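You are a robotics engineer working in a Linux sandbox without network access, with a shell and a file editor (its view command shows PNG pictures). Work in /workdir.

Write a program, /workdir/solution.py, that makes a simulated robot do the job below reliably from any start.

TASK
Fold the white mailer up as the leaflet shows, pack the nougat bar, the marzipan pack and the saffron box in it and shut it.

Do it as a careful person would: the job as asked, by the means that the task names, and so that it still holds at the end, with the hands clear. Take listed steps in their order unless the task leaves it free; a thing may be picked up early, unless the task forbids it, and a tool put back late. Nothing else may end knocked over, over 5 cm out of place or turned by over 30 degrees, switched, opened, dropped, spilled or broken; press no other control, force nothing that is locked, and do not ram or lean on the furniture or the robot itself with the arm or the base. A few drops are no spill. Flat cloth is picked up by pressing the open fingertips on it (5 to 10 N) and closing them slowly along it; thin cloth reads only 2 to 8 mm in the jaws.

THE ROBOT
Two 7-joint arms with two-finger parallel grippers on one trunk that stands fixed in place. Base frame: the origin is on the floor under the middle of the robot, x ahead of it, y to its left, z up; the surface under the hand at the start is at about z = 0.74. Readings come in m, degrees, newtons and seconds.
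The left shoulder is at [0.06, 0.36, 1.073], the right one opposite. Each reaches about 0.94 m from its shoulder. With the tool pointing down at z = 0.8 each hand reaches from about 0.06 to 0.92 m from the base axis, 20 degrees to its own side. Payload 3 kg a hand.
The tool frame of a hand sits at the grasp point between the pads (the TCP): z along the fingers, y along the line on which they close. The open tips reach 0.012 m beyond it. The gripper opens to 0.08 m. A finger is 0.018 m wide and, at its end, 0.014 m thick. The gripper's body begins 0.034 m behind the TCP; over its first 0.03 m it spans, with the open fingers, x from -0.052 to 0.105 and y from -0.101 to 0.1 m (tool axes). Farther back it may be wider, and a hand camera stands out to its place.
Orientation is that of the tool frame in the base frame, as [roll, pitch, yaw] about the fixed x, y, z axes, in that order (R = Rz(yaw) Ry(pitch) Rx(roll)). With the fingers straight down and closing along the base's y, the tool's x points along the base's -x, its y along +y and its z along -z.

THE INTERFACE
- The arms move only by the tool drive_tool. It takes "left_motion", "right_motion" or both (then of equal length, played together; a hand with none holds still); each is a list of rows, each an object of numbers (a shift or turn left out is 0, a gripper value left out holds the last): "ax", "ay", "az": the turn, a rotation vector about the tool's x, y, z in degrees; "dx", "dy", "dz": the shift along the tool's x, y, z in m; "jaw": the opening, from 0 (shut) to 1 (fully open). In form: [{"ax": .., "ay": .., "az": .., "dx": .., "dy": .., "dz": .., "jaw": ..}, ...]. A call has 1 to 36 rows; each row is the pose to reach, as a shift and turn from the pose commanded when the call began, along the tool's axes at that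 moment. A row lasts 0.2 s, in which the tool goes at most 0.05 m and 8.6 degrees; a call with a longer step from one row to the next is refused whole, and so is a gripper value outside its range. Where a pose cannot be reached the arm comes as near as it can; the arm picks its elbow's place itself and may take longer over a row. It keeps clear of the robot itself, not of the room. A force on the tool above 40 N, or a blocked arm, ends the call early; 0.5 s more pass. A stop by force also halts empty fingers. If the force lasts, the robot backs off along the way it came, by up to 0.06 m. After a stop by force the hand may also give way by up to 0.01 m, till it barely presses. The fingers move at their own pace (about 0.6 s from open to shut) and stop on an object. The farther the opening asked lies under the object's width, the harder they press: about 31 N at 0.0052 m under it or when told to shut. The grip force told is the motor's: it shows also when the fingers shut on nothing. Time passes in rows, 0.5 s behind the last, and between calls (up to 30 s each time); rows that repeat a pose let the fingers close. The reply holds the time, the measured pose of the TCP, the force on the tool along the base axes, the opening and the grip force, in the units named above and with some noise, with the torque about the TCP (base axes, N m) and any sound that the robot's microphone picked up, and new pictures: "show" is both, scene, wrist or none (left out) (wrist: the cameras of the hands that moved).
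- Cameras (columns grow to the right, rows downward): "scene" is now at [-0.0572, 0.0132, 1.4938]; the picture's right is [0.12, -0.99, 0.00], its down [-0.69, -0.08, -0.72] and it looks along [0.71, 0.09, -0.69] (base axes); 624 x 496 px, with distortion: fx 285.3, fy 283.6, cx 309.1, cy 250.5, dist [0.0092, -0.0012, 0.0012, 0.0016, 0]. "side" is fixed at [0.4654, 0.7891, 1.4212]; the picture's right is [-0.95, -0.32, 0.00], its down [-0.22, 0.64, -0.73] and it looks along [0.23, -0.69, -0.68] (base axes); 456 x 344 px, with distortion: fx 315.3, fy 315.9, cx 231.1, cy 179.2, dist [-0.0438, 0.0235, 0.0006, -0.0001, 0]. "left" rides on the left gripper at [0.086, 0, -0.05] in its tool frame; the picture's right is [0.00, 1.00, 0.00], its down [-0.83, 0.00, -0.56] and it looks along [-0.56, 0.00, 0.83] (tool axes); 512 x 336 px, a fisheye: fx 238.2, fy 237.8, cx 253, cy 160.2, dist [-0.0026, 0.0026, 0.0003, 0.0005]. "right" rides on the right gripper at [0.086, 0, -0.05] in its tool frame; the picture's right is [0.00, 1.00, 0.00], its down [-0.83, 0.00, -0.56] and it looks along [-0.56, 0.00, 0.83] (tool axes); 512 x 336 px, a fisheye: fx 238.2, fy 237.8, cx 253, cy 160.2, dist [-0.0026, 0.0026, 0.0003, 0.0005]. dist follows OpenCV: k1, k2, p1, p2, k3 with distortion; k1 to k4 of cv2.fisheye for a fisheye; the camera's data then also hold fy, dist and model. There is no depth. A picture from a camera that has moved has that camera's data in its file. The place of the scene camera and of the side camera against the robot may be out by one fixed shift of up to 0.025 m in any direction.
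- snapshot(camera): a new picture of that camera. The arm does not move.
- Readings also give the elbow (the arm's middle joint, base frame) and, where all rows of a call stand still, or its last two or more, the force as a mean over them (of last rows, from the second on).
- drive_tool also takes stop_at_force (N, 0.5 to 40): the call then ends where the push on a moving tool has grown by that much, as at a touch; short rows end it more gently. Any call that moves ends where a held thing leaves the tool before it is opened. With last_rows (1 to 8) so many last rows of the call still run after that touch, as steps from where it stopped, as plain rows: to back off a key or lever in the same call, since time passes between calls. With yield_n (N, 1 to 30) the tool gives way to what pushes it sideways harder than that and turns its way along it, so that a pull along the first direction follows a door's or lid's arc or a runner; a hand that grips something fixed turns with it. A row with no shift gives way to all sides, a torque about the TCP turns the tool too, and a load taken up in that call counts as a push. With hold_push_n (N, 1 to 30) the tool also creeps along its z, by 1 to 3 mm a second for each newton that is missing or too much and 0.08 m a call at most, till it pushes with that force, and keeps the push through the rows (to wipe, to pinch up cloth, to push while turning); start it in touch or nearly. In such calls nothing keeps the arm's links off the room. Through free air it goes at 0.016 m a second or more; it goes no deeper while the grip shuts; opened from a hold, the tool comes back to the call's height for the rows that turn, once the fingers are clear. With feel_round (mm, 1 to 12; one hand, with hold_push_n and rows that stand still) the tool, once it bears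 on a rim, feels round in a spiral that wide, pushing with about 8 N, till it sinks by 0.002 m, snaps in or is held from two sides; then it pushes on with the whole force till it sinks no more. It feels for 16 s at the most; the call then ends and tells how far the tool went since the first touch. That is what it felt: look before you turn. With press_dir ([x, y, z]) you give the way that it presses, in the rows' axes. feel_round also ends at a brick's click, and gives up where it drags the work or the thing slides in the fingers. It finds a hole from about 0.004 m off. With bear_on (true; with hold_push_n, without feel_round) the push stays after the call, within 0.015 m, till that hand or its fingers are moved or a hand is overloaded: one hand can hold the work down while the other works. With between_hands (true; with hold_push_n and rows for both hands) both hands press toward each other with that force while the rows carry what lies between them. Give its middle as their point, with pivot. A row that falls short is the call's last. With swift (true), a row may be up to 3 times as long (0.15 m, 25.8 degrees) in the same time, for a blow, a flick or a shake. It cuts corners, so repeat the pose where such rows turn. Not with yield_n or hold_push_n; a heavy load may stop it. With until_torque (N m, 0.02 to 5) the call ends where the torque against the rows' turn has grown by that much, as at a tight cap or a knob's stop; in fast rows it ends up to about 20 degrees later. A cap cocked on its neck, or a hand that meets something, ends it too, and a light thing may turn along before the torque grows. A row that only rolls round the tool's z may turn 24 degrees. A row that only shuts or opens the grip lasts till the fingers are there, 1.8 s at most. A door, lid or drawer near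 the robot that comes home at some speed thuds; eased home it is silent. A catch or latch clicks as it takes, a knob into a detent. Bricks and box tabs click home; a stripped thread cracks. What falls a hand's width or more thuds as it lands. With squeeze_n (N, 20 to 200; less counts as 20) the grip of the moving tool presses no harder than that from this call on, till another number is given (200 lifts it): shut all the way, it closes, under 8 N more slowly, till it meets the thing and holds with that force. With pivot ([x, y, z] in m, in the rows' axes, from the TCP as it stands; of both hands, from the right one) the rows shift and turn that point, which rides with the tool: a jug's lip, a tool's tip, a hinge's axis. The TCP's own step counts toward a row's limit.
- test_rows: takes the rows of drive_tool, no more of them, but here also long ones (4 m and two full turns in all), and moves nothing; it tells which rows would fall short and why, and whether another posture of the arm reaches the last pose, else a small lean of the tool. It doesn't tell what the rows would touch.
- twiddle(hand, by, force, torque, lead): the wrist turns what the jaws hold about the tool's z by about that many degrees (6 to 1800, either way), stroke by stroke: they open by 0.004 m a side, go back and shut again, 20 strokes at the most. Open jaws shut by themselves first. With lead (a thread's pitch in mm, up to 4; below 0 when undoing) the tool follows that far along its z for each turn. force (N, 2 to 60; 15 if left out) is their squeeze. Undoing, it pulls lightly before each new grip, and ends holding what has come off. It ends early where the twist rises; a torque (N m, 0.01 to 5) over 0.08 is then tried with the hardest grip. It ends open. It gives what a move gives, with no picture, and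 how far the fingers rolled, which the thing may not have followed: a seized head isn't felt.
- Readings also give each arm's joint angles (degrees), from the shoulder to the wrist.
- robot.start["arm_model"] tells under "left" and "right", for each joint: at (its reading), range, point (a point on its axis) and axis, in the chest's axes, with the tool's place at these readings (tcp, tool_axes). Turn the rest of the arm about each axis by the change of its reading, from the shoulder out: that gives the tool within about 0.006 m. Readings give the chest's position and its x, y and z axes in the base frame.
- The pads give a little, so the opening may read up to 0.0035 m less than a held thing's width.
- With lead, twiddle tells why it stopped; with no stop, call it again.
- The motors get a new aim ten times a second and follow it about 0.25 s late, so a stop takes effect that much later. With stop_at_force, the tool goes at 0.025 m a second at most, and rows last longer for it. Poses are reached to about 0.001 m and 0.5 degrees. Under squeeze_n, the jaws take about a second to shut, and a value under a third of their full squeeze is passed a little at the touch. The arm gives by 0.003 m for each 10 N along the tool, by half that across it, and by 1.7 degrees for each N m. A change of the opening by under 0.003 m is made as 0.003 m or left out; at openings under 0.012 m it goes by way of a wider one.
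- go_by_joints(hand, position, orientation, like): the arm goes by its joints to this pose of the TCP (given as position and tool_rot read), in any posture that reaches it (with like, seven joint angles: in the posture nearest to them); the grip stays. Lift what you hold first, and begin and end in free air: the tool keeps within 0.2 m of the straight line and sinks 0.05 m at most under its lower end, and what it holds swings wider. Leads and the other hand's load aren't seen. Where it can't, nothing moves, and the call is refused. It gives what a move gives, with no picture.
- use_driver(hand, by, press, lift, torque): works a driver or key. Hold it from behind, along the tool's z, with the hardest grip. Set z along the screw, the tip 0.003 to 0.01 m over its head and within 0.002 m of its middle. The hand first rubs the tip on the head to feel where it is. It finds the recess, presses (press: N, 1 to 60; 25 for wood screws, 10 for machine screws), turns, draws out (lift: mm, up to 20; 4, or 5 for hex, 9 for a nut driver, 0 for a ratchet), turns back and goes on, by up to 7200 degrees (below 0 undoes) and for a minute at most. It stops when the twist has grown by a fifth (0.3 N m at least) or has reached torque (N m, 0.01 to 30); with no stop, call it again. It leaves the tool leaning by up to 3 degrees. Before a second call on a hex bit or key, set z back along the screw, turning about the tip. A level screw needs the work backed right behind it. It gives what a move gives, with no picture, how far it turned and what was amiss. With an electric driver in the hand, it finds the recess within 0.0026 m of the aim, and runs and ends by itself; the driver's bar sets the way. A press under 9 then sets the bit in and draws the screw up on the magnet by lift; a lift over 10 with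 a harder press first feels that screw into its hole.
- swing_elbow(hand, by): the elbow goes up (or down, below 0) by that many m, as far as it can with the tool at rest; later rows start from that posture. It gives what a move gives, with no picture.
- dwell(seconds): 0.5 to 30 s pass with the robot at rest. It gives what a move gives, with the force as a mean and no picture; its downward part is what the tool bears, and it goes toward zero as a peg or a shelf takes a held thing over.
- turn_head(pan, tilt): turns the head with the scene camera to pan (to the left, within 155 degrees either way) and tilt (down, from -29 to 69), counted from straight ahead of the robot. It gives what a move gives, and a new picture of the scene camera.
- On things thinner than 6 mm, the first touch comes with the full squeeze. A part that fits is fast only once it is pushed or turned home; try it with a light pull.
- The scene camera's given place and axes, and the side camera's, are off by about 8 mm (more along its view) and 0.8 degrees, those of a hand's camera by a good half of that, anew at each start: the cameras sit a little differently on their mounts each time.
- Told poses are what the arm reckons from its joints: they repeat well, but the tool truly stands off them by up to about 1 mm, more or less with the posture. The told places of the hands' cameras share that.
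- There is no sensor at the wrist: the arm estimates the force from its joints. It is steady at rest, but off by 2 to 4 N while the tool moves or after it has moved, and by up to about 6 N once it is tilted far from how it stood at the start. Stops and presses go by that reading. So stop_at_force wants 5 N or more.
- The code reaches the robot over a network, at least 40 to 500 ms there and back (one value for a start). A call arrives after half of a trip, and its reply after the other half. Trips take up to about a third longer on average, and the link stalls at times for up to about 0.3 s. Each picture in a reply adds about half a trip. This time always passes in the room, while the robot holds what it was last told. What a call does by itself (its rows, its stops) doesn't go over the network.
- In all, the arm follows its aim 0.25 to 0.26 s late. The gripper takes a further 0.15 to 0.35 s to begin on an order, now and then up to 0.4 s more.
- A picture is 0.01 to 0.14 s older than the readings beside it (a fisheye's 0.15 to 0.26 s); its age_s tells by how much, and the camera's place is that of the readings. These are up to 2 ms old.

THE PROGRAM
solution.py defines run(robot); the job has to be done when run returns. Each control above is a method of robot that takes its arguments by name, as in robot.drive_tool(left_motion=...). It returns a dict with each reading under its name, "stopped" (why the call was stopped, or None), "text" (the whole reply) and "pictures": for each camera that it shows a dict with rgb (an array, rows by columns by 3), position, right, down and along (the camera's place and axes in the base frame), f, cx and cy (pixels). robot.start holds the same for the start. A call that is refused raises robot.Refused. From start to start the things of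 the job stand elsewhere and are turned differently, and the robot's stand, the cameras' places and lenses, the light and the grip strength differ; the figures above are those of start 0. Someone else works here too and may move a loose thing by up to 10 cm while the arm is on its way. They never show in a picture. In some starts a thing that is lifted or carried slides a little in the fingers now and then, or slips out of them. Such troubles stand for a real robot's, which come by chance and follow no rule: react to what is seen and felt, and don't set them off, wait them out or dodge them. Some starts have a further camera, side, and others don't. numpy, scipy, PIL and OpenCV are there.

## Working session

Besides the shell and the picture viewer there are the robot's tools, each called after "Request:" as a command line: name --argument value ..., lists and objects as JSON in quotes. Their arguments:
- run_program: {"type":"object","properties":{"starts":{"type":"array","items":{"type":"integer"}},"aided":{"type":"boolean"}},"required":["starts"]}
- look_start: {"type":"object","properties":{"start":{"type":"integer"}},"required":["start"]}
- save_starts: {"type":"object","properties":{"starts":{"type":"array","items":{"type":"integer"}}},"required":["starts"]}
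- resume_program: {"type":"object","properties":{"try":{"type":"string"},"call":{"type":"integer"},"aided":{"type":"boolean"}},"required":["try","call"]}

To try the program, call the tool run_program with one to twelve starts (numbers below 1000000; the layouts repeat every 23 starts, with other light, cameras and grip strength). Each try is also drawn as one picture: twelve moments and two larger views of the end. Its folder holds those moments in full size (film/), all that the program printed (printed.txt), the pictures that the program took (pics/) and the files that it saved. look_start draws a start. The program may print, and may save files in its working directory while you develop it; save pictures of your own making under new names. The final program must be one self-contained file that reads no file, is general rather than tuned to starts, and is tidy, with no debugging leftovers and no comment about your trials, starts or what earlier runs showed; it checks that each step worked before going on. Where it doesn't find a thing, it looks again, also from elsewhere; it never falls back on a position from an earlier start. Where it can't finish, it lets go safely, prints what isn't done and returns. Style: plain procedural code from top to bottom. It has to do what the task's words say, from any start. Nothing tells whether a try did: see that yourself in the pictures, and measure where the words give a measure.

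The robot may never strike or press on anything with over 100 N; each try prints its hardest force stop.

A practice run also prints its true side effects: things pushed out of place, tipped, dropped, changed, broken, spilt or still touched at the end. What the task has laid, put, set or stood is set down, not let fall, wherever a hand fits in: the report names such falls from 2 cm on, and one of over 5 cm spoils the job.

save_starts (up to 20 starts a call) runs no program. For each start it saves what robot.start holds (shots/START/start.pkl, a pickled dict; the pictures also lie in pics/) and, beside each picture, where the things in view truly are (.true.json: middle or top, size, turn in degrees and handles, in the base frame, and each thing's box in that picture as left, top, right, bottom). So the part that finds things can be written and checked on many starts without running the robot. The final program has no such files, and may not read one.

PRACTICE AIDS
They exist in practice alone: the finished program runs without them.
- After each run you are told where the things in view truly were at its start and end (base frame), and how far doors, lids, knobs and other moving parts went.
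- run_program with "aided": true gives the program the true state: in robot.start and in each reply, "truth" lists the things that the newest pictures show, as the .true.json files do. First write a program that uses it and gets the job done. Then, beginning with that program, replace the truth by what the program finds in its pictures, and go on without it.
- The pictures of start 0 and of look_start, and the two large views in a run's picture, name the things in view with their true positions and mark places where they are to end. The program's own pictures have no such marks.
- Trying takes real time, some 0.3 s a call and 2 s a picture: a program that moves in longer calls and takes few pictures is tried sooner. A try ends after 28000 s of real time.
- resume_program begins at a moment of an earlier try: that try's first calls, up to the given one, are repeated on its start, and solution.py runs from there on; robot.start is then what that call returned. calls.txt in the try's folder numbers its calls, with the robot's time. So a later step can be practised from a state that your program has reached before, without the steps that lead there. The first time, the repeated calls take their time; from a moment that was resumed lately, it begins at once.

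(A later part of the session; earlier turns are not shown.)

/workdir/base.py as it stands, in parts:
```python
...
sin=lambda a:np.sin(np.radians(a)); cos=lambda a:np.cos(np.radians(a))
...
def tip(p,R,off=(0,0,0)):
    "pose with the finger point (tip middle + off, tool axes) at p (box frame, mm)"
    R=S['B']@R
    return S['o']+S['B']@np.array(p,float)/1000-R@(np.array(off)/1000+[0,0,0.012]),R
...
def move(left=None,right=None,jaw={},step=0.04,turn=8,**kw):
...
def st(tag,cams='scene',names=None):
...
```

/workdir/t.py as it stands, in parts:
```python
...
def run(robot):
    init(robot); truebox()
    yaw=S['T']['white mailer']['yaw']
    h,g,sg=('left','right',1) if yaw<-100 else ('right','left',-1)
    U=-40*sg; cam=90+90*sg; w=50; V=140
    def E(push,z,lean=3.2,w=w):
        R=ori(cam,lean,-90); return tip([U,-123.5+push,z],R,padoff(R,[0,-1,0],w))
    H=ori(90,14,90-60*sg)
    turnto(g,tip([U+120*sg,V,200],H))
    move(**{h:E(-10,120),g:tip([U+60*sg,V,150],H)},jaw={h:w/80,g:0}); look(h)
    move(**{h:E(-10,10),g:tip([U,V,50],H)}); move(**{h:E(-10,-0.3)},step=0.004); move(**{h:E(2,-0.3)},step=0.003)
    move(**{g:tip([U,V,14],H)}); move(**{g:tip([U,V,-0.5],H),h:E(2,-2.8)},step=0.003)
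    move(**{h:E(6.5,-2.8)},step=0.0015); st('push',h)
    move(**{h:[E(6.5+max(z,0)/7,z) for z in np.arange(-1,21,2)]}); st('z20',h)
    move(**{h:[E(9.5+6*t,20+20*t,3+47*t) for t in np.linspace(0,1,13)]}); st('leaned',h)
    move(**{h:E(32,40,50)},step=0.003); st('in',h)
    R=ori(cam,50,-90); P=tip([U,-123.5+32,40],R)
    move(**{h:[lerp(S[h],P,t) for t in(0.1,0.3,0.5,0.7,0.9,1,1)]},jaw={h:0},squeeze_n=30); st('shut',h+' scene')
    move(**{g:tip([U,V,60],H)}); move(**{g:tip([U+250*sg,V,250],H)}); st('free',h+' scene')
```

View /workdir/m.png

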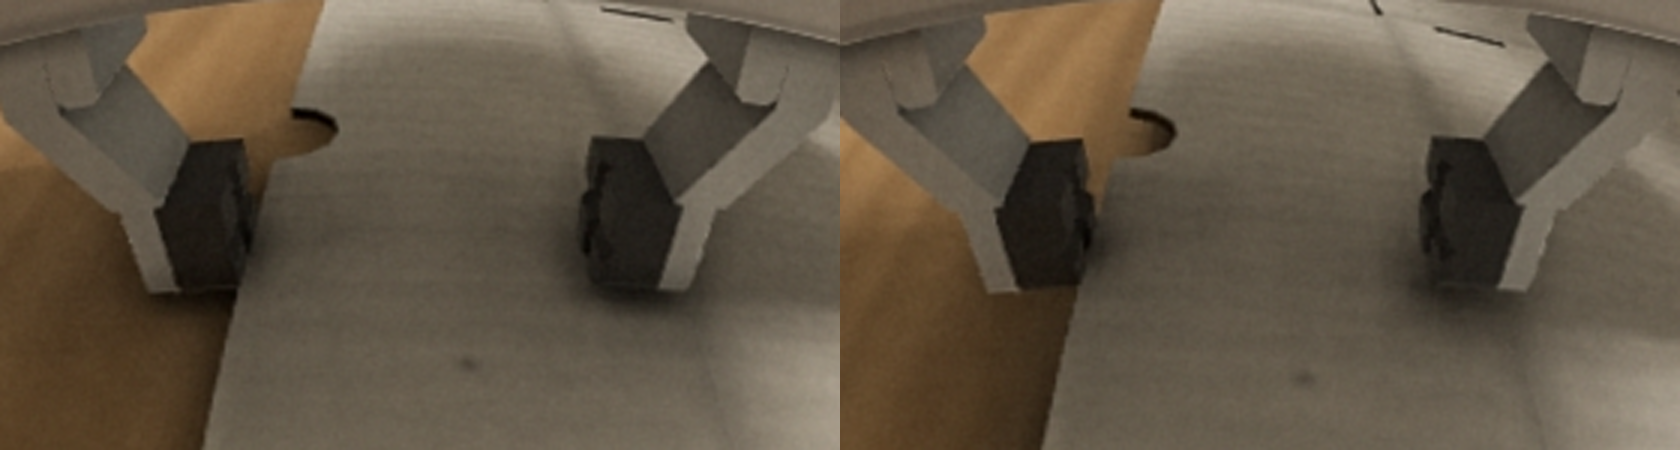

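```bash
cd /workdir
python - <<'E'
s=open('t.py').read()
i=s.index("    move(**{g:tip([U,V,14],H)})")
s=s[:i].replace("w=50;","w=60;").replace("lean=3.2","lean=2.9")+'''    move(**{g:tip([U,V,14],H)}); move(**{g:tip([U,V,-3],H),h:E(2,-2.5)},step=0.003)
    move(**{h:E(7.5,-2.5)},step=0.0015); st('push',h)
    A=lambda a,push:E(67-(67-push)*cos(a)+1.5*sin(a),1.5+(67-push)*sin(a)-1.5*cos(a))
    for r in (np.arange(0,13,2),np.arange(15,31,3),np.arange(33,46,3)):
        move(**{h:[A(a,7.5) for a in r]}); st('a%d'%r[-1],h)
    move(**{h:[A(45,-10),E(-20,70)]}); st('rest',h)
'''
open('t.py','w').write(s)
E
cat base.py t.py > solution.py
```

```text
(no output)
```

Request:
run_program --starts '[2]' --aided true

```text
start 2: the program crashed; ended at 22 s after 15 calls; force stops 0; side effects: parcel front is still touched; parcel lid is still touched; picture: runs/035_start2/film.png
truly, at the start (base frame, m): white mailer middle [0.589, 0.194, 0.741], turned -89.0 degrees; nougat bar middle [0.673, -0.262, 0.754], turned -85.0 degrees; white mailer inside top [0.593, 0.194, 0.743], turned -89.0 degrees; marzipan pack middle [0.588, -0.269, 0.755], turned -85.0 degrees; saffron box middle [0.503, -0.277, 0.754], turned -85.0 degrees; goods tray middle [0.588, -0.269, 0.746], turned -85.0 degrees; white mailer front wall middle [0.5, 0.192, 0.741], turned to 0.0 degrees (shut 90.0, open 0.0); white mailer right outer wall middle [0.592, 0.062, 0.741], turned to -0.0 degrees (shut 90.0, open 0.0); white mailer right front ear middle [0.503, 0.072, 0.741], turned to -0.0 degrees (shut 90.0, open 0.0); white mailer back wall middle [0.68, 0.196, 0.741], turned to -0.0 degrees (shut 90.0, open 0.0); white mailer right wall top middle [0.593, 0.026, 0.741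], turned to 0.0 degrees (shut 90.0, open 0.0); white mailer right back ear middle [0.681, 0.076, 0.741], turned to 0.0 degrees (shut 90.0, open 0.0); white mailer left outer wall middle [0.587, 0.326, 0.741], turned to -0.0 degrees (shut 90.0, open 0.0); white mailer left front ear middle [0.498, 0.313, 0.741], turned to -0.0 degrees (shut 90.0, open 0.0); white mailer right inner wall middle [0.594, -0.011, 0.741], turned to 0.0 degrees (shut 90.0, open 0.0); white mailer left back ear middle [0.676, 0.316, 0.741], turned to 0.0 degrees (shut 90.0, open 0.0)
truly, at the end (base frame, m): white mailer middle [0.597, 0.195, 0.752], turned -89.0 degrees; nougat bar middle [0.673, -0.262, 0.754], turned -85.0 degrees; white mailer inside top [0.602, 0.195, 0.753], turned -89.0 degrees; marzipan pack middle [0.588, -0.269, 0.755], turned -85.0 degrees; saffron box middle [0.503, -0.277, 0.754], turned -85.0 degrees; white mailer front wall middle [0.51, 0.194, 0.77], turned to 6.9 degrees (shut 90.0, open 0.0); white mailer lid middle [0.775, 0.199, 0.741], turned to 1.5 degrees (shut 90.0, open 0.0); white mailer back wall middle [0.687, 0.197, 0.742], turned to 7.6 degrees (shut 90.0, open 0.0); white mailer right front ear middle [0.513, 0.074, 0.77], turned to 0.0 degrees (shut 90.0, open 0.0); white mailer right lid wing middle [0.777, 0.087, 0.742], turned to 0.1 degrees (shut 90.0, open 0.0); white mailer right back ear middle [0.688, 0.077, 0.742], turned to 0.0 degrees (shut 90.0, open 0.0); white mailer tuck flap middle [0.86, 0.2, 0.742], turned to 0.0 degrees (shut 90.0, open 0.0); white mailer right outer wall middle [0.6, 0.063, 0.752], turned to -0.0 degrees (shut 90.0, open 0.0); white mailer left lid wing middle [0.773, 0.31, 0.742], turned to 0.1 degrees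 (shut 90.0, open 0.0); white mailer left front ear middle [0.509, 0.314, 0.77], turned to 0.0 degrees (shut 90.0, open 0.0); white mailer right wall top middle [0.601, 0.027, 0.752], turned to -0.0 degrees (shut 90.0, open 0.0)
truly, parts that move: white mailer front wall turns from 90 (shut) to 0 (open) degrees: 0 at the start, 0 to 6.9 on the way, 6.9 at the end; white mailer right outer wall turns from 90 (shut) to 0 (open) degrees: -0 at the start, -0 to -0 on the way, -0 at the end; white mailer right front ear turns from 90 (shut) to 0 (open) degrees: -0 at the start, -0 to -0 on the way, 0 at the end; white mailer back wall turns from 90 (shut) to 0 (open) degrees: -0 at the start, -0 to 7.6 on the way, 7.6 at the end; white mailer right wall top turns from 90 (shut) to 0 (open) degrees: 0 at the start, 0 to 0 on the way, -0 at the end; white mailer right back ear turns from 90 (shut) to 0 (open) degrees: 0 at the start, 0 to 0 on the way, 0 at the end; white mailer left outer wall turns from 90 (shut) to 0 (open) degrees: -0 at the start, -0 to -0 on the way, -0 at the end; white mailer left front ear turns from 90 (shut) to 0 (open) degrees: -0 at the start, -0 to -0 on the way, 0 at the end
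   off left 0.0078
push l[ 39 141   5] F[-1 -3 14] r[ 39 -90   2] F[ 1 -6  6] box[0 3 2] y-89 t0 | BW=-0 L=0
a12 l[ 40 143   5] F[-2  1 13] r[ 39 -88  13] F[ 1 -6 -1] box[0 4 6] y-89 t3 | BW=2 L=2
   off right 0.0068
a30 l[ 40 144   5] F[-2  3 12] r[ 39 -84  30] F[  2 -13   0] box[-1  6 12] y-89 t7 | BW=5 FW=2 L=3
   ! ['right hand out of reach, approached as far as the arm can: row 5 (row 5: the arm would meet the other arm; short by 0.004 m and 0.0 degrees)'] 
Traceback (most recent call last):
  File "solution.py", line 134, in run
    move(**{h:[A(a,7.5) for a in r]}); st('a%d'%r[-1],h)
    ~~~~^^^^^^^^^^^^^^^^^^^^^^^^^^^^^
  File "solution.py", line 54, in move
    if not r['stopped'] or 'stop_at_force' not in kw: raise RuntimeError('stopped')
                                                      ^^^^^^^^^^^^^^^^^^^^^^^^^^^^^
RuntimeError: stopped
```

```bash
cd /workdir
cat > lib.py <<'E'
"""Fold the mailer, pack the three goods and shut it. Lengths are in mm, angles in degrees."""
import numpy as np
import cv2
from scipy.spatial.transform import Rotation

TABLE = 740.0
TIP = 12.0
X, Y, Z = np.eye(3)
S = {}


class Trouble(Exception):
    """A step did not go as planned."""


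# ---------------------------------------------------------------- geometry

def sin(a):
    return np.sin(np.radians(a))


def cos(a):
    return np.cos(np.radians(a))


def shift(x, y=0.0, z=0.0):
    T = np.eye(4)
    T[:3, 3] = x if np.ndim(x) else (x, y, z)
    return T


def turn(axis, angle, about=(0, 0, 0)):
    x, y, z = axis
    K = np.array([[0, -z, y], [z, 0, -x], [-y, x, 0]], float)
    T = np.eye(4)
    T[:3, :3] += sin(angle) * K + (1 - cos(angle)) * K @ K
    T[:3, 3] = about - T[:3, :3] @ about
    return T


def inv(T):
    return np.linalg.inv(T)


def apply(T, points):
    return np.asarray(points, float) @ T[:3, :3].T + T[:3, 3]


def rotvec(T):
    return Rotation.from_matrix(T[:3, :3]).as_rotvec(degrees=True)


def from_rotvec(vector, place=(0, 0, 0)):
    T = shift(np.array(place, float))
    T[:3, :3] = Rotation.from_rotvec(vector, degrees=True).as_matrix()
    return T


def between(A, B, t):
    D = inv(A) @ B
    return A @ from_rotvec(rotvec(D) * t, D[:3, 3] * t)


def heading(T):
    return np.degrees(np.arctan2(T[1, 0], T[0, 0]))


def level(place, yaw):
    """A frame that lies on the table."""
    return shift(place[0], place[1], TABLE) @ turn(Z, yaw)


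def tool(place, camera, lean=0.0, toward=0.0, contact=(0, 0, 0)):
    """Pose of the fingertips, pointing down.

    camera is the azimuth of the camera's side; the hand leans toward another azimuth.
    contact is the point of the fingers (tool axes, from the tips) that comes to place.
    """
    lean_axis = (-sin(toward), cos(toward), 0)
    return (shift(np.array(place, float)) @ turn(lean_axis, lean) @ turn(Z, camera) @ turn(X, 180)
            @ shift(-np.array(contact, float)))


# ---------------------------------------------------------------- the blank
# Flat coordinates: x to the right, y toward the lid, z up, origin under the middle of the floor.

CARD = 3.0
PANELS = {
    'floor': (None, None, None, [(-98.2, -56.5), (98.2, -56.5), (98.2, 56.5), (-98.2, 56.5)]),
    'front': ('floor', (0, -56.5), -X, [(-94.8, -56.5), (-94.8, -123.5), (-10, -123.5), (-7, -116.5), (0, -113.5),
                                        (7, -116.5), (10, -123.5), (94.8, -123.5), (94.8, -56.5)]),
    'back': ('floor', (0, 56.5), X, [(-94.8, 56.5), (94.8, 56.5), (94.8, 123.5), (-94.8, 123.5)]),
    'lid': ('back', (0, 123.5), X, [(-87, 123.5), (87, 123.5), (87, 233), (-87, 233)]),
    'flap': ('lid', (0, 233), X, [(-82.5, 233), (82.5, 233), (82.5, 276), (80, 285), (73.5, 291.5), (64.5, 294),
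                                  (-64.5, 294), (-73.5, 291.5), (-80, 285), (-82.5, 276)]),
}
for side in (-1, 1):
    for name, parent, hinge, outline in (
            ('front ear', 'front', 94.8, [(94.8, -59.5), (94.8, -121), (123, -120), (147, -106), (147, -59.5)]),
            ('back ear', 'back', 94.8, [(94.8, 59.5), (147, 59.5), (147, 106), (123, 120), (94.8, 121)]),
            ('outer', 'floor', 98.2, [(98.2, -58), (165.3, -58), (165.3, 58), (98.2, 58)]),
            ('top', ('outer', side), 165.3, [(165.3, -54), (172, -54), (172, 54), (165.3, 54)]),
            ('inner', ('top', side), 172, [(172, -54), (236, -51), (236, 51), (172, 54)]),
            ('wing', 'lid', 87, [(87, 125), (100, 127), (115, 136), (130, 150), (145, 172), (145, 206), (87, 226)])):
        PANELS[name, side] = (parent, (side * hinge, 0), -side * Y, [(side * x, y) for x, y in outline][::side])
CREASES = [name for name in PANELS if name != 'floor']


def crease(name, angle):
    """The motion of a panel that folds by angle, in flat coordinates."""
    _, hinge, axis, _ = PANELS[name]
    return turn(axis, angle, (hinge[0], hinge[1], CARD / 2))


def panel_frames(floor, angles):
    frames = {'floor': floor}
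    for name in CREASES:
        frames[name] = frames[PANELS[name][0]] @ crease(name, angles[name])
    return frames


# ---------------------------------------------------------------- moving

HANDS = {-1: 'left', 1: 'right'}


def measured(hand):
    reply = S['reply']
    T = shift(np.array(reply[hand + '_position']) * 1000)
    T[:3, :3] = Rotation.from_euler('xyz', reply[hand + '_tool_rot'], degrees=True).as_matrix()
    return T @ shift(0, 0, TIP)


def opening(hand):
    return S['reply'][hand + '_grip_width'] * 1000


def row(start, goal, jaw):
    D = shift(0, 0, TIP) @ inv(start) @ goal @ shift(0, 0, -TIP)
    values = dict(zip(('dx', 'dy', 'dz', 'ax', 'ay', 'az'), map(float, np.r_[D[:3, 3] / 1000, rotvec(D)])))
    if jaw is not None:
        values['jaw'] = float(np.clip(jaw / 80, 0, 1))
    return values


def move(paths, jaw=None, step=40.0, twist=8.0, **options):
    """Take the fingertips of one or both hands through their poses; True if a touch ended it."""
    paths = {hand: path if isinstance(path, list) else [path] for hand, path in paths.items()}
    poses = {hand: [S[hand]] for hand in paths}
    for k in range(max(map(len, paths.values()))):
        legs = {hand: (poses[hand][-1], path[min(k, len(path) - 1)]) for hand, path in paths.items()}
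        count = int(np.ceil(max(max(np.linalg.norm(B[:3, 3] - A[:3, 3]) / step,
                                    np.linalg.norm(rotvec(inv(A) @ B)) / twist, 0.5) for A, B in legs.values())))
        for hand, (A, B) in legs.items():
            poses[hand] += [between(A, B, (i + 1) / count) for i in range(count)]
    for first in range(1, len(poses[hand]), 36):
        rows = {hand + '_motion': [row(S[hand], T, (jaw or {}).get(hand)) for T in poses[hand][first:first + 36]]
                for hand in poses}
        reply = S['reply'] = S['robot'].drive_tool(**rows, **options)
        short = [line for line in reply['text'].split('\n') if 'out of reach' in line]
        for hand in poses:
            S[hand] = measured(hand) if reply['stopped'] or short else poses[hand][first:first + 36][-1]
        if short or (reply['stopped'] and 'stop_at_force' not in options):
            raise Trouble(short[0] if short else reply['stopped'])
        if reply['stopped']:
            return True
    return False


def grip(hand, width, **options):
    move({hand: [S[hand]] * 2}, jaw={hand: width}, **options)


def swing(hand, goal, **options):
    """Move through free air, turning the wrist the way round that its range allows."""
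    stop = -80 if hand == 'left' else 100
    a, b = [(heading(T) - stop) % 360 if hand == 'left' else -((stop - 20 - heading(T)) % 360)
            for T in (S[hand], goal)]
    count = int(abs(b - a) // 100) + 1
    unturned = shift(S[hand][:3, 3]) @ turn(Z, b - a) @ shift(-S[hand][:3, 3]) @ S[hand]
    path = []
    for i in range(1, count + 1):
        T = between(unturned, goal, i / count)
        path.append(turn(Z, (a - b) * (1 - i / count), T[:3, 3]) @ T)
    move({hand: path}, **options)
E
cat > dev.py <<'E'

# ---------------------------------------------------------------- development aids
np.set_printoptions(precision=1,suppress=True,linewidth=200)
TN={'white mailer':'floor','front wall':'front','back wall':'back','lid':'lid','tuck flap':'flap'}
for sd,w in HANDS.items():
    for a,b in(('front ear','front ear'),('back ear','back ear'),('outer wall','outer'),('wall top','top'),('inner wall','inner'),('lid wing','wing')): TN[w+' '+a]=(b,sd)
MID={'floor':(0,0),'front':(0,-89.8),'back':(0,90.2),'lid':(0,178.4),'flap':(0,263),'front ear':(120,-88.6),'back ear':(120,88.6),'outer':(132,0),'top':(168.9,0),'inner':(205.2,0),'wing':(111.9,178.2)}
def ab(n): return {'front':'FW','back':'BW','lid':'L','flap':'TF'}[n] if isinstance(n,str) else 'lr'[n[1]>0]+''.join(w[0] for w in n[0].split()).upper()
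def truth(cams=''):
    rs=[S['robot'].snapshot(camera=c) for c in cams.split()] or [S['reply']]
    seen={}
    for r in rs:
        for t in r.get('truth') or []:
            n=t['name'].replace('white mailer ','')
            if n in TN: seen[TN[n]]=t
            else: S['things'][n]=t
    A=S['tangles']
    for n,t in seen.items():
        if n!='floor': A[n]=t['now']
    ok=lambda n:n=='floor' or (n in seen and ok(PANELS[n][0]))
    F=panel_frames(np.eye(4),A); P=[];Q=[]
    for n,t in seen.items():
        if ok(n):
            m=MID[n] if isinstance(n,str) else (MID[n[0]][0]*n[1],MID[n[0]][1])
            P.append(apply(F[n],(m[0],m[1],1.5))); Q.append(np.array(t['centre'])*1000)
    if len(P)>=3:
        P,Q=np.array(P),np.array(Q); R=Rotation.align_vectors(Q-Q.mean(0),P-P.mean(0))[0].as_matrix()
        T=np.eye(4); T[:3,:3]=R; T[:3,3]=Q.mean(0)-R@P.mean(0); S['tfloor']=T
    S['seen']=seen
    return S['tfloor'],dict(A)
def init(robot):
    S.update(robot=robot,reply=robot.start,things={},tangles={n:0. for n in CREASES},tfloor=None)
    for h in HANDS.values(): S[h]=measured(h)
    truth()
def resync():
    for h in HANDS.values(): S[h]=measured(h)
def flat(T): return level(T[:3,3],heading(T))
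def st(tag,cams='scene',B=None):
    T,A=truth(cams); B=S['box'] if B is None else B; D=inv(B)@T; I=lambda v:np.round(v).astype(int)
    print(tag,' '.join('%s%s F%s w%.0f'%(h[0],I((inv(B)@measured(h))[:3,3]),I(B[:3,:3].T@S['reply'][h+'_ft_force']),opening(h)) for h in HANDS.values()),
          'box',I(D[:3,3]),I(rotvec(D)),'|',' '.join('%s=%.0f'%(ab(n),A[n]) for n in CREASES if n in S['seen'] and abs(A[n])>1.5))
E
cat > mk <<'E'
#!/bin/sh
cd /workdir; cat lib.py dev.py ${1:-t.py} > solution.py; python -c "import ast;ast.parse(open('solution.py').read())"
E
chmod +x mk
cat > t.py <<'E'
def run(robot):
    init(robot); B=S['box']=flat(S['tfloor'])
    s=-1 if heading(B)<-100 else 1
    h,g=HANDS[s],HANDS[-s]; U=40*s; cam=90-90*s; w=60; V=135
    def E(v,z,lean=2.9,w=w): return B@tool((U,v,z),cam,lean,-90,(0,s*w/2,0))
    def H(z,du=0): return B@tool((U-s*du,V,z),90+90*s,28,90+90*s)
    swing(g,H(150,80),jaw={g:0}); swing(h,E(-133,120),jaw={h:w}); B=S['box']=flat(truth(h)[0])
    move({h:E(-133,10),g:H(40)}); move({h:E(-133,-0.3)},step=4); move({h:E(-121.5,-0.3)},step=3)
    move({g:H(14)}); move({g:H(1.5),h:E(-121.5,-2.5)},step=3)
    move({h:E(-116,-2.5)},step=1.5); st('push',h)
    def A(a,push=7.5):
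        r=180-push-2*(a/37)**2; return E(56.5-r*cos(a),r*sin(a))
    for r in (np.arange(-0.3,10,0.7),np.arange(11,25,1.2),np.arange(25,37,1.2)):
        move({h:[A(a) for a in r]}); st('a%d'%r[-1],h)
    move({h:[A(36,-12),E(-150,90)]}); st('rest',h+' scene')
    F=panel_frames(*truth(h)); e=apply(inv(B)@F['front'],(U,-123.5,1.5)); print(e)
    G=B@tool(e,cam,50,-90,(0,0,-20))
    move({h:[G@shift(0,0,-45)]},jaw={h:50}); move({h:G},step=10); st('around',h)
    grip(h,0,squeeze_n=30); st('pinched',h)
    move({g:H(60)}); move({g:H(250,200)}); st('free',h+' scene')
E
./mk; python - <<'E'
exec(open('lib.py').read())
print(tool((0,0,0),0)[:3,:3], tool((0,0,0),180)[:3,:3])
E
```

```text
[[ 1.0000000e+00  0.0000000e+00  0.0000000e+00]
 [ 0.0000000e+00 -1.0000000e+00 -1.2246468e-16]
 [ 0.0000000e+00  1.2246468e-16 -1.0000000e+00]] [[-1.00000000e+00  1.22464680e-16  1.49975978e-32]
 [ 1.22464680e-16  1.00000000e+00  1.22464680e-16]
 [ 0.00000000e+00  1.22464680e-16 -1.00000000e+00]]
```

```bash
cd /workdir; cat lib.py; echo ------; cat dev.py; echo ------; cat t.py; echo -----; cat mk
```

```text
"""Fold the mailer, pack the three goods and shut it. Lengths are in mm, angles in degrees."""
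import numpy as np
import cv2
from scipy.spatial.transform import Rotation

TABLE = 740.0
TIP = 12.0
X, Y, Z = np.eye(3)
S = {}


class Trouble(Exception):
    """A step did not go as planned."""


# ---------------------------------------------------------------- geometry

def sin(a):
    return np.sin(np.radians(a))


def cos(a):
    return np.cos(np.radians(a))


def shift(x, y=0.0, z=0.0):
    T = np.eye(4)
    T[:3, 3] = x if np.ndim(x) else (x, y, z)
    return T


def turn(axis, angle, about=(0, 0, 0)):
    x, y, z = axis
    K = np.array([[0, -z, y], [z, 0, -x], [-y, x, 0]], float)
    T = np.eye(4)
    T[:3, :3] += sin(angle) * K + (1 - cos(angle)) * K @ K
    T[:3, 3] = about - T[:3, :3] @ about
    return T


def inv(T):
    return np.linalg.inv(T)


def apply(T, points):
    return np.asarray(points, float) @ T[:3, :3].T + T[:3, 3]


def rotvec(T):
    return Rotation.from_matrix(T[:3, :3]).as_rotvec(degrees=True)


def from_rotvec(vector, place=(0, 0, 0)):
    T = shift(np.array(place, float))
    T[:3, :3] = Rotation.from_rotvec(vector, degrees=True).as_matrix()
    return T


def between(A, B, t):
    D = inv(A) @ B
    return A @ from_rotvec(rotvec(D) * t, D[:3, 3] * t)


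def heading(T):
    return np.degrees(np.arctan2(T[1, 0], T[0, 0]))


def level(place, yaw):
    """A frame that lies on the table."""
    return shift(place[0], place[1], TABLE) @ turn(Z, yaw)


def tool(place, camera, lean=0.0, toward=0.0, contact=(0, 0, 0)):
    """Pose of the fingertips, pointing down.

    camera is the azimuth of the camera's side; the hand leans toward another azimuth.
    contact is the point of the fingers (tool axes, from the tips) that comes to place.
    """
    lean_axis = (-sin(toward), cos(toward), 0)
    return (shift(np.array(place, float)) @ turn(lean_axis, lean) @ turn(Z, camera) @ turn(X, 180)
            @ shift(-np.array(contact, float)))


# ---------------------------------------------------------------- the blank
# Flat coordinates: x to the right, y toward the lid, z up, origin under the middle of the floor.

CARD = 3.0
PANELS = {
    'floor': (None, None, None, [(-98.2, -56.5), (98.2, -56.5), (98.2, 56.5), (-98.2, 56.5)]),
    'front': ('floor', (0, -56.5), -X, [(-94.8, -56.5), (-94.8, -123.5), (-10, -123.5), (-7, -116.5), (0, -113.5),
                                        (7, -116.5), (10, -123.5), (94.8, -123.5), (94.8, -56.5)]),
    'back': ('floor', (0, 56.5), X, [(-94.8, 56.5), (94.8, 56.5), (94.8, 123.5), (-94.8, 123.5)]),
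    'lid': ('back', (0, 123.5), X, [(-87, 123.5), (87, 123.5), (87, 233), (-87, 233)]),
    'flap': ('lid', (0, 233), X, [(-82.5, 233), (82.5, 233), (82.5, 276), (80, 285), (73.5, 291.5), (64.5, 294),
                                  (-64.5, 294), (-73.5, 291.5), (-80, 285), (-82.5, 276)]),
}
for side in (-1, 1):
    for name, parent, hinge, outline in (
            ('front ear', 'front', 94.8, [(94.8, -59.5), (94.8, -121), (123, -120), (147, -106), (147, -59.5)]),
            ('back ear', 'back', 94.8, [(94.8, 59.5), (147, 59.5), (147, 106), (123, 120), (94.8, 121)]),
            ('outer', 'floor', 98.2, [(98.2, -58), (165.3, -58), (165.3, 58), (98.2, 58)]),
            ('top', ('outer', side), 165.3, [(165.3, -54), (172, -54), (172, 54), (165.3, 54)]),
            ('inner', ('top', side), 172, [(172, -54), (236, -51), (236, 51), (172, 54)]),
            ('wing', 'lid', 87, [(87, 125), (100, 127), (115, 136), (130, 150), (145, 172), (145, 206), (87, 226)])):
        PANELS[name, side] = (parent, (side * hinge, 0), -side * Y, [(side * x, y) for x, y in outline][::side])
CREASES = [name for name in PANELS if name != 'floor']


def crease(name, angle):
    """The motion of a panel that folds by angle, in flat coordinates."""
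    _, hinge, axis, _ = PANELS[name]
    return turn(axis, angle, (hinge[0], hinge[1], CARD / 2))


def panel_frames(floor, angles):
    frames = {'floor': floor}
    for name in CREASES:
        frames[name] = frames[PANELS[name][0]] @ crease(name, angles[name])
    return frames


# ---------------------------------------------------------------- moving

HANDS = {-1: 'left', 1: 'right'}


def measured(hand):
    reply = S['reply']
    T = shift(np.array(reply[hand + '_position']) * 1000)
    T[:3, :3] = Rotation.from_euler('xyz', reply[hand + '_tool_rot'], degrees=True).as_matrix()
    return T @ shift(0, 0, TIP)


def opening(hand):
    return S['reply'][hand + '_grip_width'] * 1000


def row(start, goal, jaw):
    D = shift(0, 0, TIP) @ inv(start) @ goal @ shift(0, 0, -TIP)
    values = dict(zip(('dx', 'dy', 'dz', 'ax', 'ay', 'az'), map(float, np.r_[D[:3, 3] / 1000, rotvec(D)])))
    if jaw is not None:
        values['jaw'] = float(np.clip(jaw / 80, 0, 1))
    return values


def move(paths, jaw=None, step=40.0, twist=8.0, **options):
    """Take the fingertips of one or both hands through their poses; True if a touch ended it."""
    paths = {hand: path if isinstance(path, list) else [path] for hand, path in paths.items()}
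    poses = {hand: [S[hand]] for hand in paths}
    for k in range(max(map(len, paths.values()))):
        legs = {hand: (poses[hand][-1], path[min(k, len(path) - 1)]) for hand, path in paths.items()}
        count = int(np.ceil(max(max(np.linalg.norm(B[:3, 3] - A[:3, 3]) / step,
                                    np.linalg.norm(rotvec(inv(A) @ B)) / twist, 0.5) for A, B in legs.values())))
        for hand, (A, B) in legs.items():
            poses[hand] += [between(A, B, (i + 1) / count) for i in range(count)]
    for first in range(1, len(poses[hand]), 36):
        rows = {hand + '_motion': [row(S[hand], T, (jaw or {}).get(hand)) for T in poses[hand][first:first + 36]]
                for hand in poses}
        reply = S['reply'] = S['robot'].drive_tool(**rows, **options)
        short = [line for line in reply['text'].split('\n') if 'out of reach' in line]
        for hand in poses:
            S[hand] = measured(hand) if reply['stopped'] or short else poses[hand][first:first + 36][-1]
        if short or (reply['stopped'] and 'stop_at_force' not in options):
            raise Trouble(short[0] if short else reply['stopped'])
        if reply['stopped']:
            return True
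    return False


def grip(hand, width, **options):
    move({hand: [S[hand]] * 2}, jaw={hand: width}, **options)


def swing(hand, goal, **options):
    """Move through free air, turning the wrist the way round that its range allows."""
    stop = -80 if hand == 'left' else 100
    a, b = [(heading(T) - stop) % 360 if hand == 'left' else -((stop - 20 - heading(T)) % 360)
            for T in (S[hand], goal)]
    count = int(abs(b - a) // 100) + 1
    unturned = shift(S[hand][:3, 3]) @ turn(Z, b - a) @ shift(-S[hand][:3, 3]) @ S[hand]
    path = []
    for i in range(1, count + 1):
        T = between(unturned, goal, i / count)
        path.append(turn(Z, (a - b) * (1 - i / count), T[:3, 3]) @ T)
    move({hand: path}, **options)
------

# ---------------------------------------------------------------- development aids
np.set_printoptions(precision=1,suppress=True,linewidth=200)
TN={'white mailer':'floor','front wall':'front','back wall':'back','lid':'lid','tuck flap':'flap'}
for sd,w in HANDS.items():
    for a,b in(('front ear','front ear'),('back ear','back ear'),('outer wall','outer'),('wall top','top'),('inner wall','inner'),('lid wing','wing')): TN[w+' '+a]=(b,sd)
MID={'floor':(0,0),'front':(0,-89.8),'back':(0,90.2),'lid':(0,178.4),'flap':(0,263),'front ear':(120,-88.6),'back ear':(120,88.6),'outer':(132,0),'top':(168.9,0),'inner':(205.2,0),'wing':(111.9,178.2)}
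def ab(n): return {'front':'FW','back':'BW','lid':'L','flap':'TF'}[n] if isinstance(n,str) else 'lr'[n[1]>0]+''.join(w[0] for w in n[0].split()).upper()
def truth(cams=''):
    rs=[S['robot'].snapshot(camera=c) for c in cams.split()] or [S['reply']]
    seen={}
    for r in rs:
        for t in r.get('truth') or []:
            n=t['name'].replace('white mailer ','')
            if n in TN: seen[TN[n]]=t
            else: S['things'][n]=t
    A=S['tangles']
    for n,t in seen.items():
        if n!='floor': A[n]=t['now']
    ok=lambda n:n=='floor' or (n in seen and ok(PANELS[n][0]))
    F=panel_frames(np.eye(4),A); P=[];Q=[]
    for n,t in seen.items():
        if ok(n):
            m=MID[n] if isinstance(n,str) else (MID[n[0]][0]*n[1],MID[n[0]][1])
            P.append(apply(F[n],(m[0],m[1],1.5))); Q.append(np.array(t['centre'])*1000)
    if len(P)>=3:
        P,Q=np.array(P),np.array(Q); R=Rotation.align_vectors(Q-Q.mean(0),P-P.mean(0))[0].as_matrix()
        T=np.eye(4); T[:3,:3]=R; T[:3,3]=Q.mean(0)-R@P.mean(0); S['tfloor']=T
    S['seen']=seen
    return S['tfloor'],dict(A)
def init(robot):
    S.update(robot=robot,reply=robot.start,things={},tangles={n:0. for n in CREASES},tfloor=None)
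    for h in HANDS.values(): S[h]=measured(h)
    truth()
def resync():
    for h in HANDS.values(): S[h]=measured(h)
def flat(T): return level(T[:3,3],heading(T))
def st(tag,cams='scene',B=None):
    T,A=truth(cams); B=S['box'] if B is None else B; D=inv(B)@T; I=lambda v:np.round(v).astype(int)
    print(tag,' '.join('%s%s F%s w%.0f'%(h[0],I((inv(B)@measured(h))[:3,3]),I(B[:3,:3].T@S['reply'][h+'_ft_force']),opening(h)) for h in HANDS.values()),
          'box',I(D[:3,3]),I(rotvec(D)),'|',' '.join('%s=%.0f'%(ab(n),A[n]) for n in CREASES if n in S['seen'] and abs(A[n])>1.5))
------
def run(robot):
    init(robot); B=S['box']=flat(S['tfloor'])
    s=-1 if heading(B)<-100 else 1
    h,g=HANDS[s],HANDS[-s]; U=40*s; cam=90-90*s; w=60; V=135
    def E(v,z,lean=2.9,w=w): return B@tool((U,v,z),cam,lean,-90,(0,s*w/2,0))
    def H(z,du=0): return B@tool((U-s*du,V,z),90+90*s,28,90+90*s)
    swing(g,H(150,80),jaw={g:0}); swing(h,E(-133,120),jaw={h:w}); B=S['box']=flat(truth(h)[0])
    move({h:E(-133,10),g:H(40)}); move({h:E(-133,-0.3)},step=4); move({h:E(-121.5,-0.3)},step=3)
    move({g:H(14)}); move({g:H(1.5),h:E(-121.5,-2.5)},step=3)
    move({h:E(-116,-2.5)},step=1.5); st('push',h)
    def A(a,push=7.5):
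        r=180-push-2*(a/37)**2; return E(56.5-r*cos(a),r*sin(a))
    for r in (np.arange(-0.3,10,0.7),np.arange(11,25,1.2),np.arange(25,37,1.2)):
        move({h:[A(a) for a in r]}); st('a%d'%r[-1],h)
    move({h:[A(36,-12),E(-150,90)]}); st('rest',h+' scene')
    F=panel_frames(*truth(h)); e=apply(inv(B)@F['front'],(U,-123.5,1.5)); print(e)
    G=B@tool(e,cam,50,-90,(0,0,-20))
    move({h:[G@shift(0,0,-45)]},jaw={h:50}); move({h:G},step=10); st('around',h)
    grip(h,0,squeeze_n=30); st('pinched',h)
    move({g:H(60)}); move({g:H(250,200)}); st('free',h+' scene')
-----
#!/bin/sh
cd /workdir; cat lib.py dev.py ${1:-t.py} > solution.py; python -c "import ast;ast.parse(open('solution.py').read())"
```

```bash
cd /workdir; ls; ls runs
```

```text
base.py
dev.py
geo.py
ik.py
k1.py
lay.py
lib.py
m.png
m2.png
m_left.png
m_scene.png
mk
mont.py
pics
rect.py
runs
shots
solution.py
start0
summ.py
t.py
top.py
003_start0
004_start0
005_start2
006_start2
007_start2
008_start12
009_start12
010_start2
011_start2
012_start2
013_start2
014_start2
015_start2
016_start2
017_start2
018_start2
019_start2
020_start2
021_start2
022_start2
023_start2
024_start2
025_start2
026_start2
027_start2
028_start2
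029_start2
030_start2
031_start2
032_start2
033_start2
034_start2
035_start2
```

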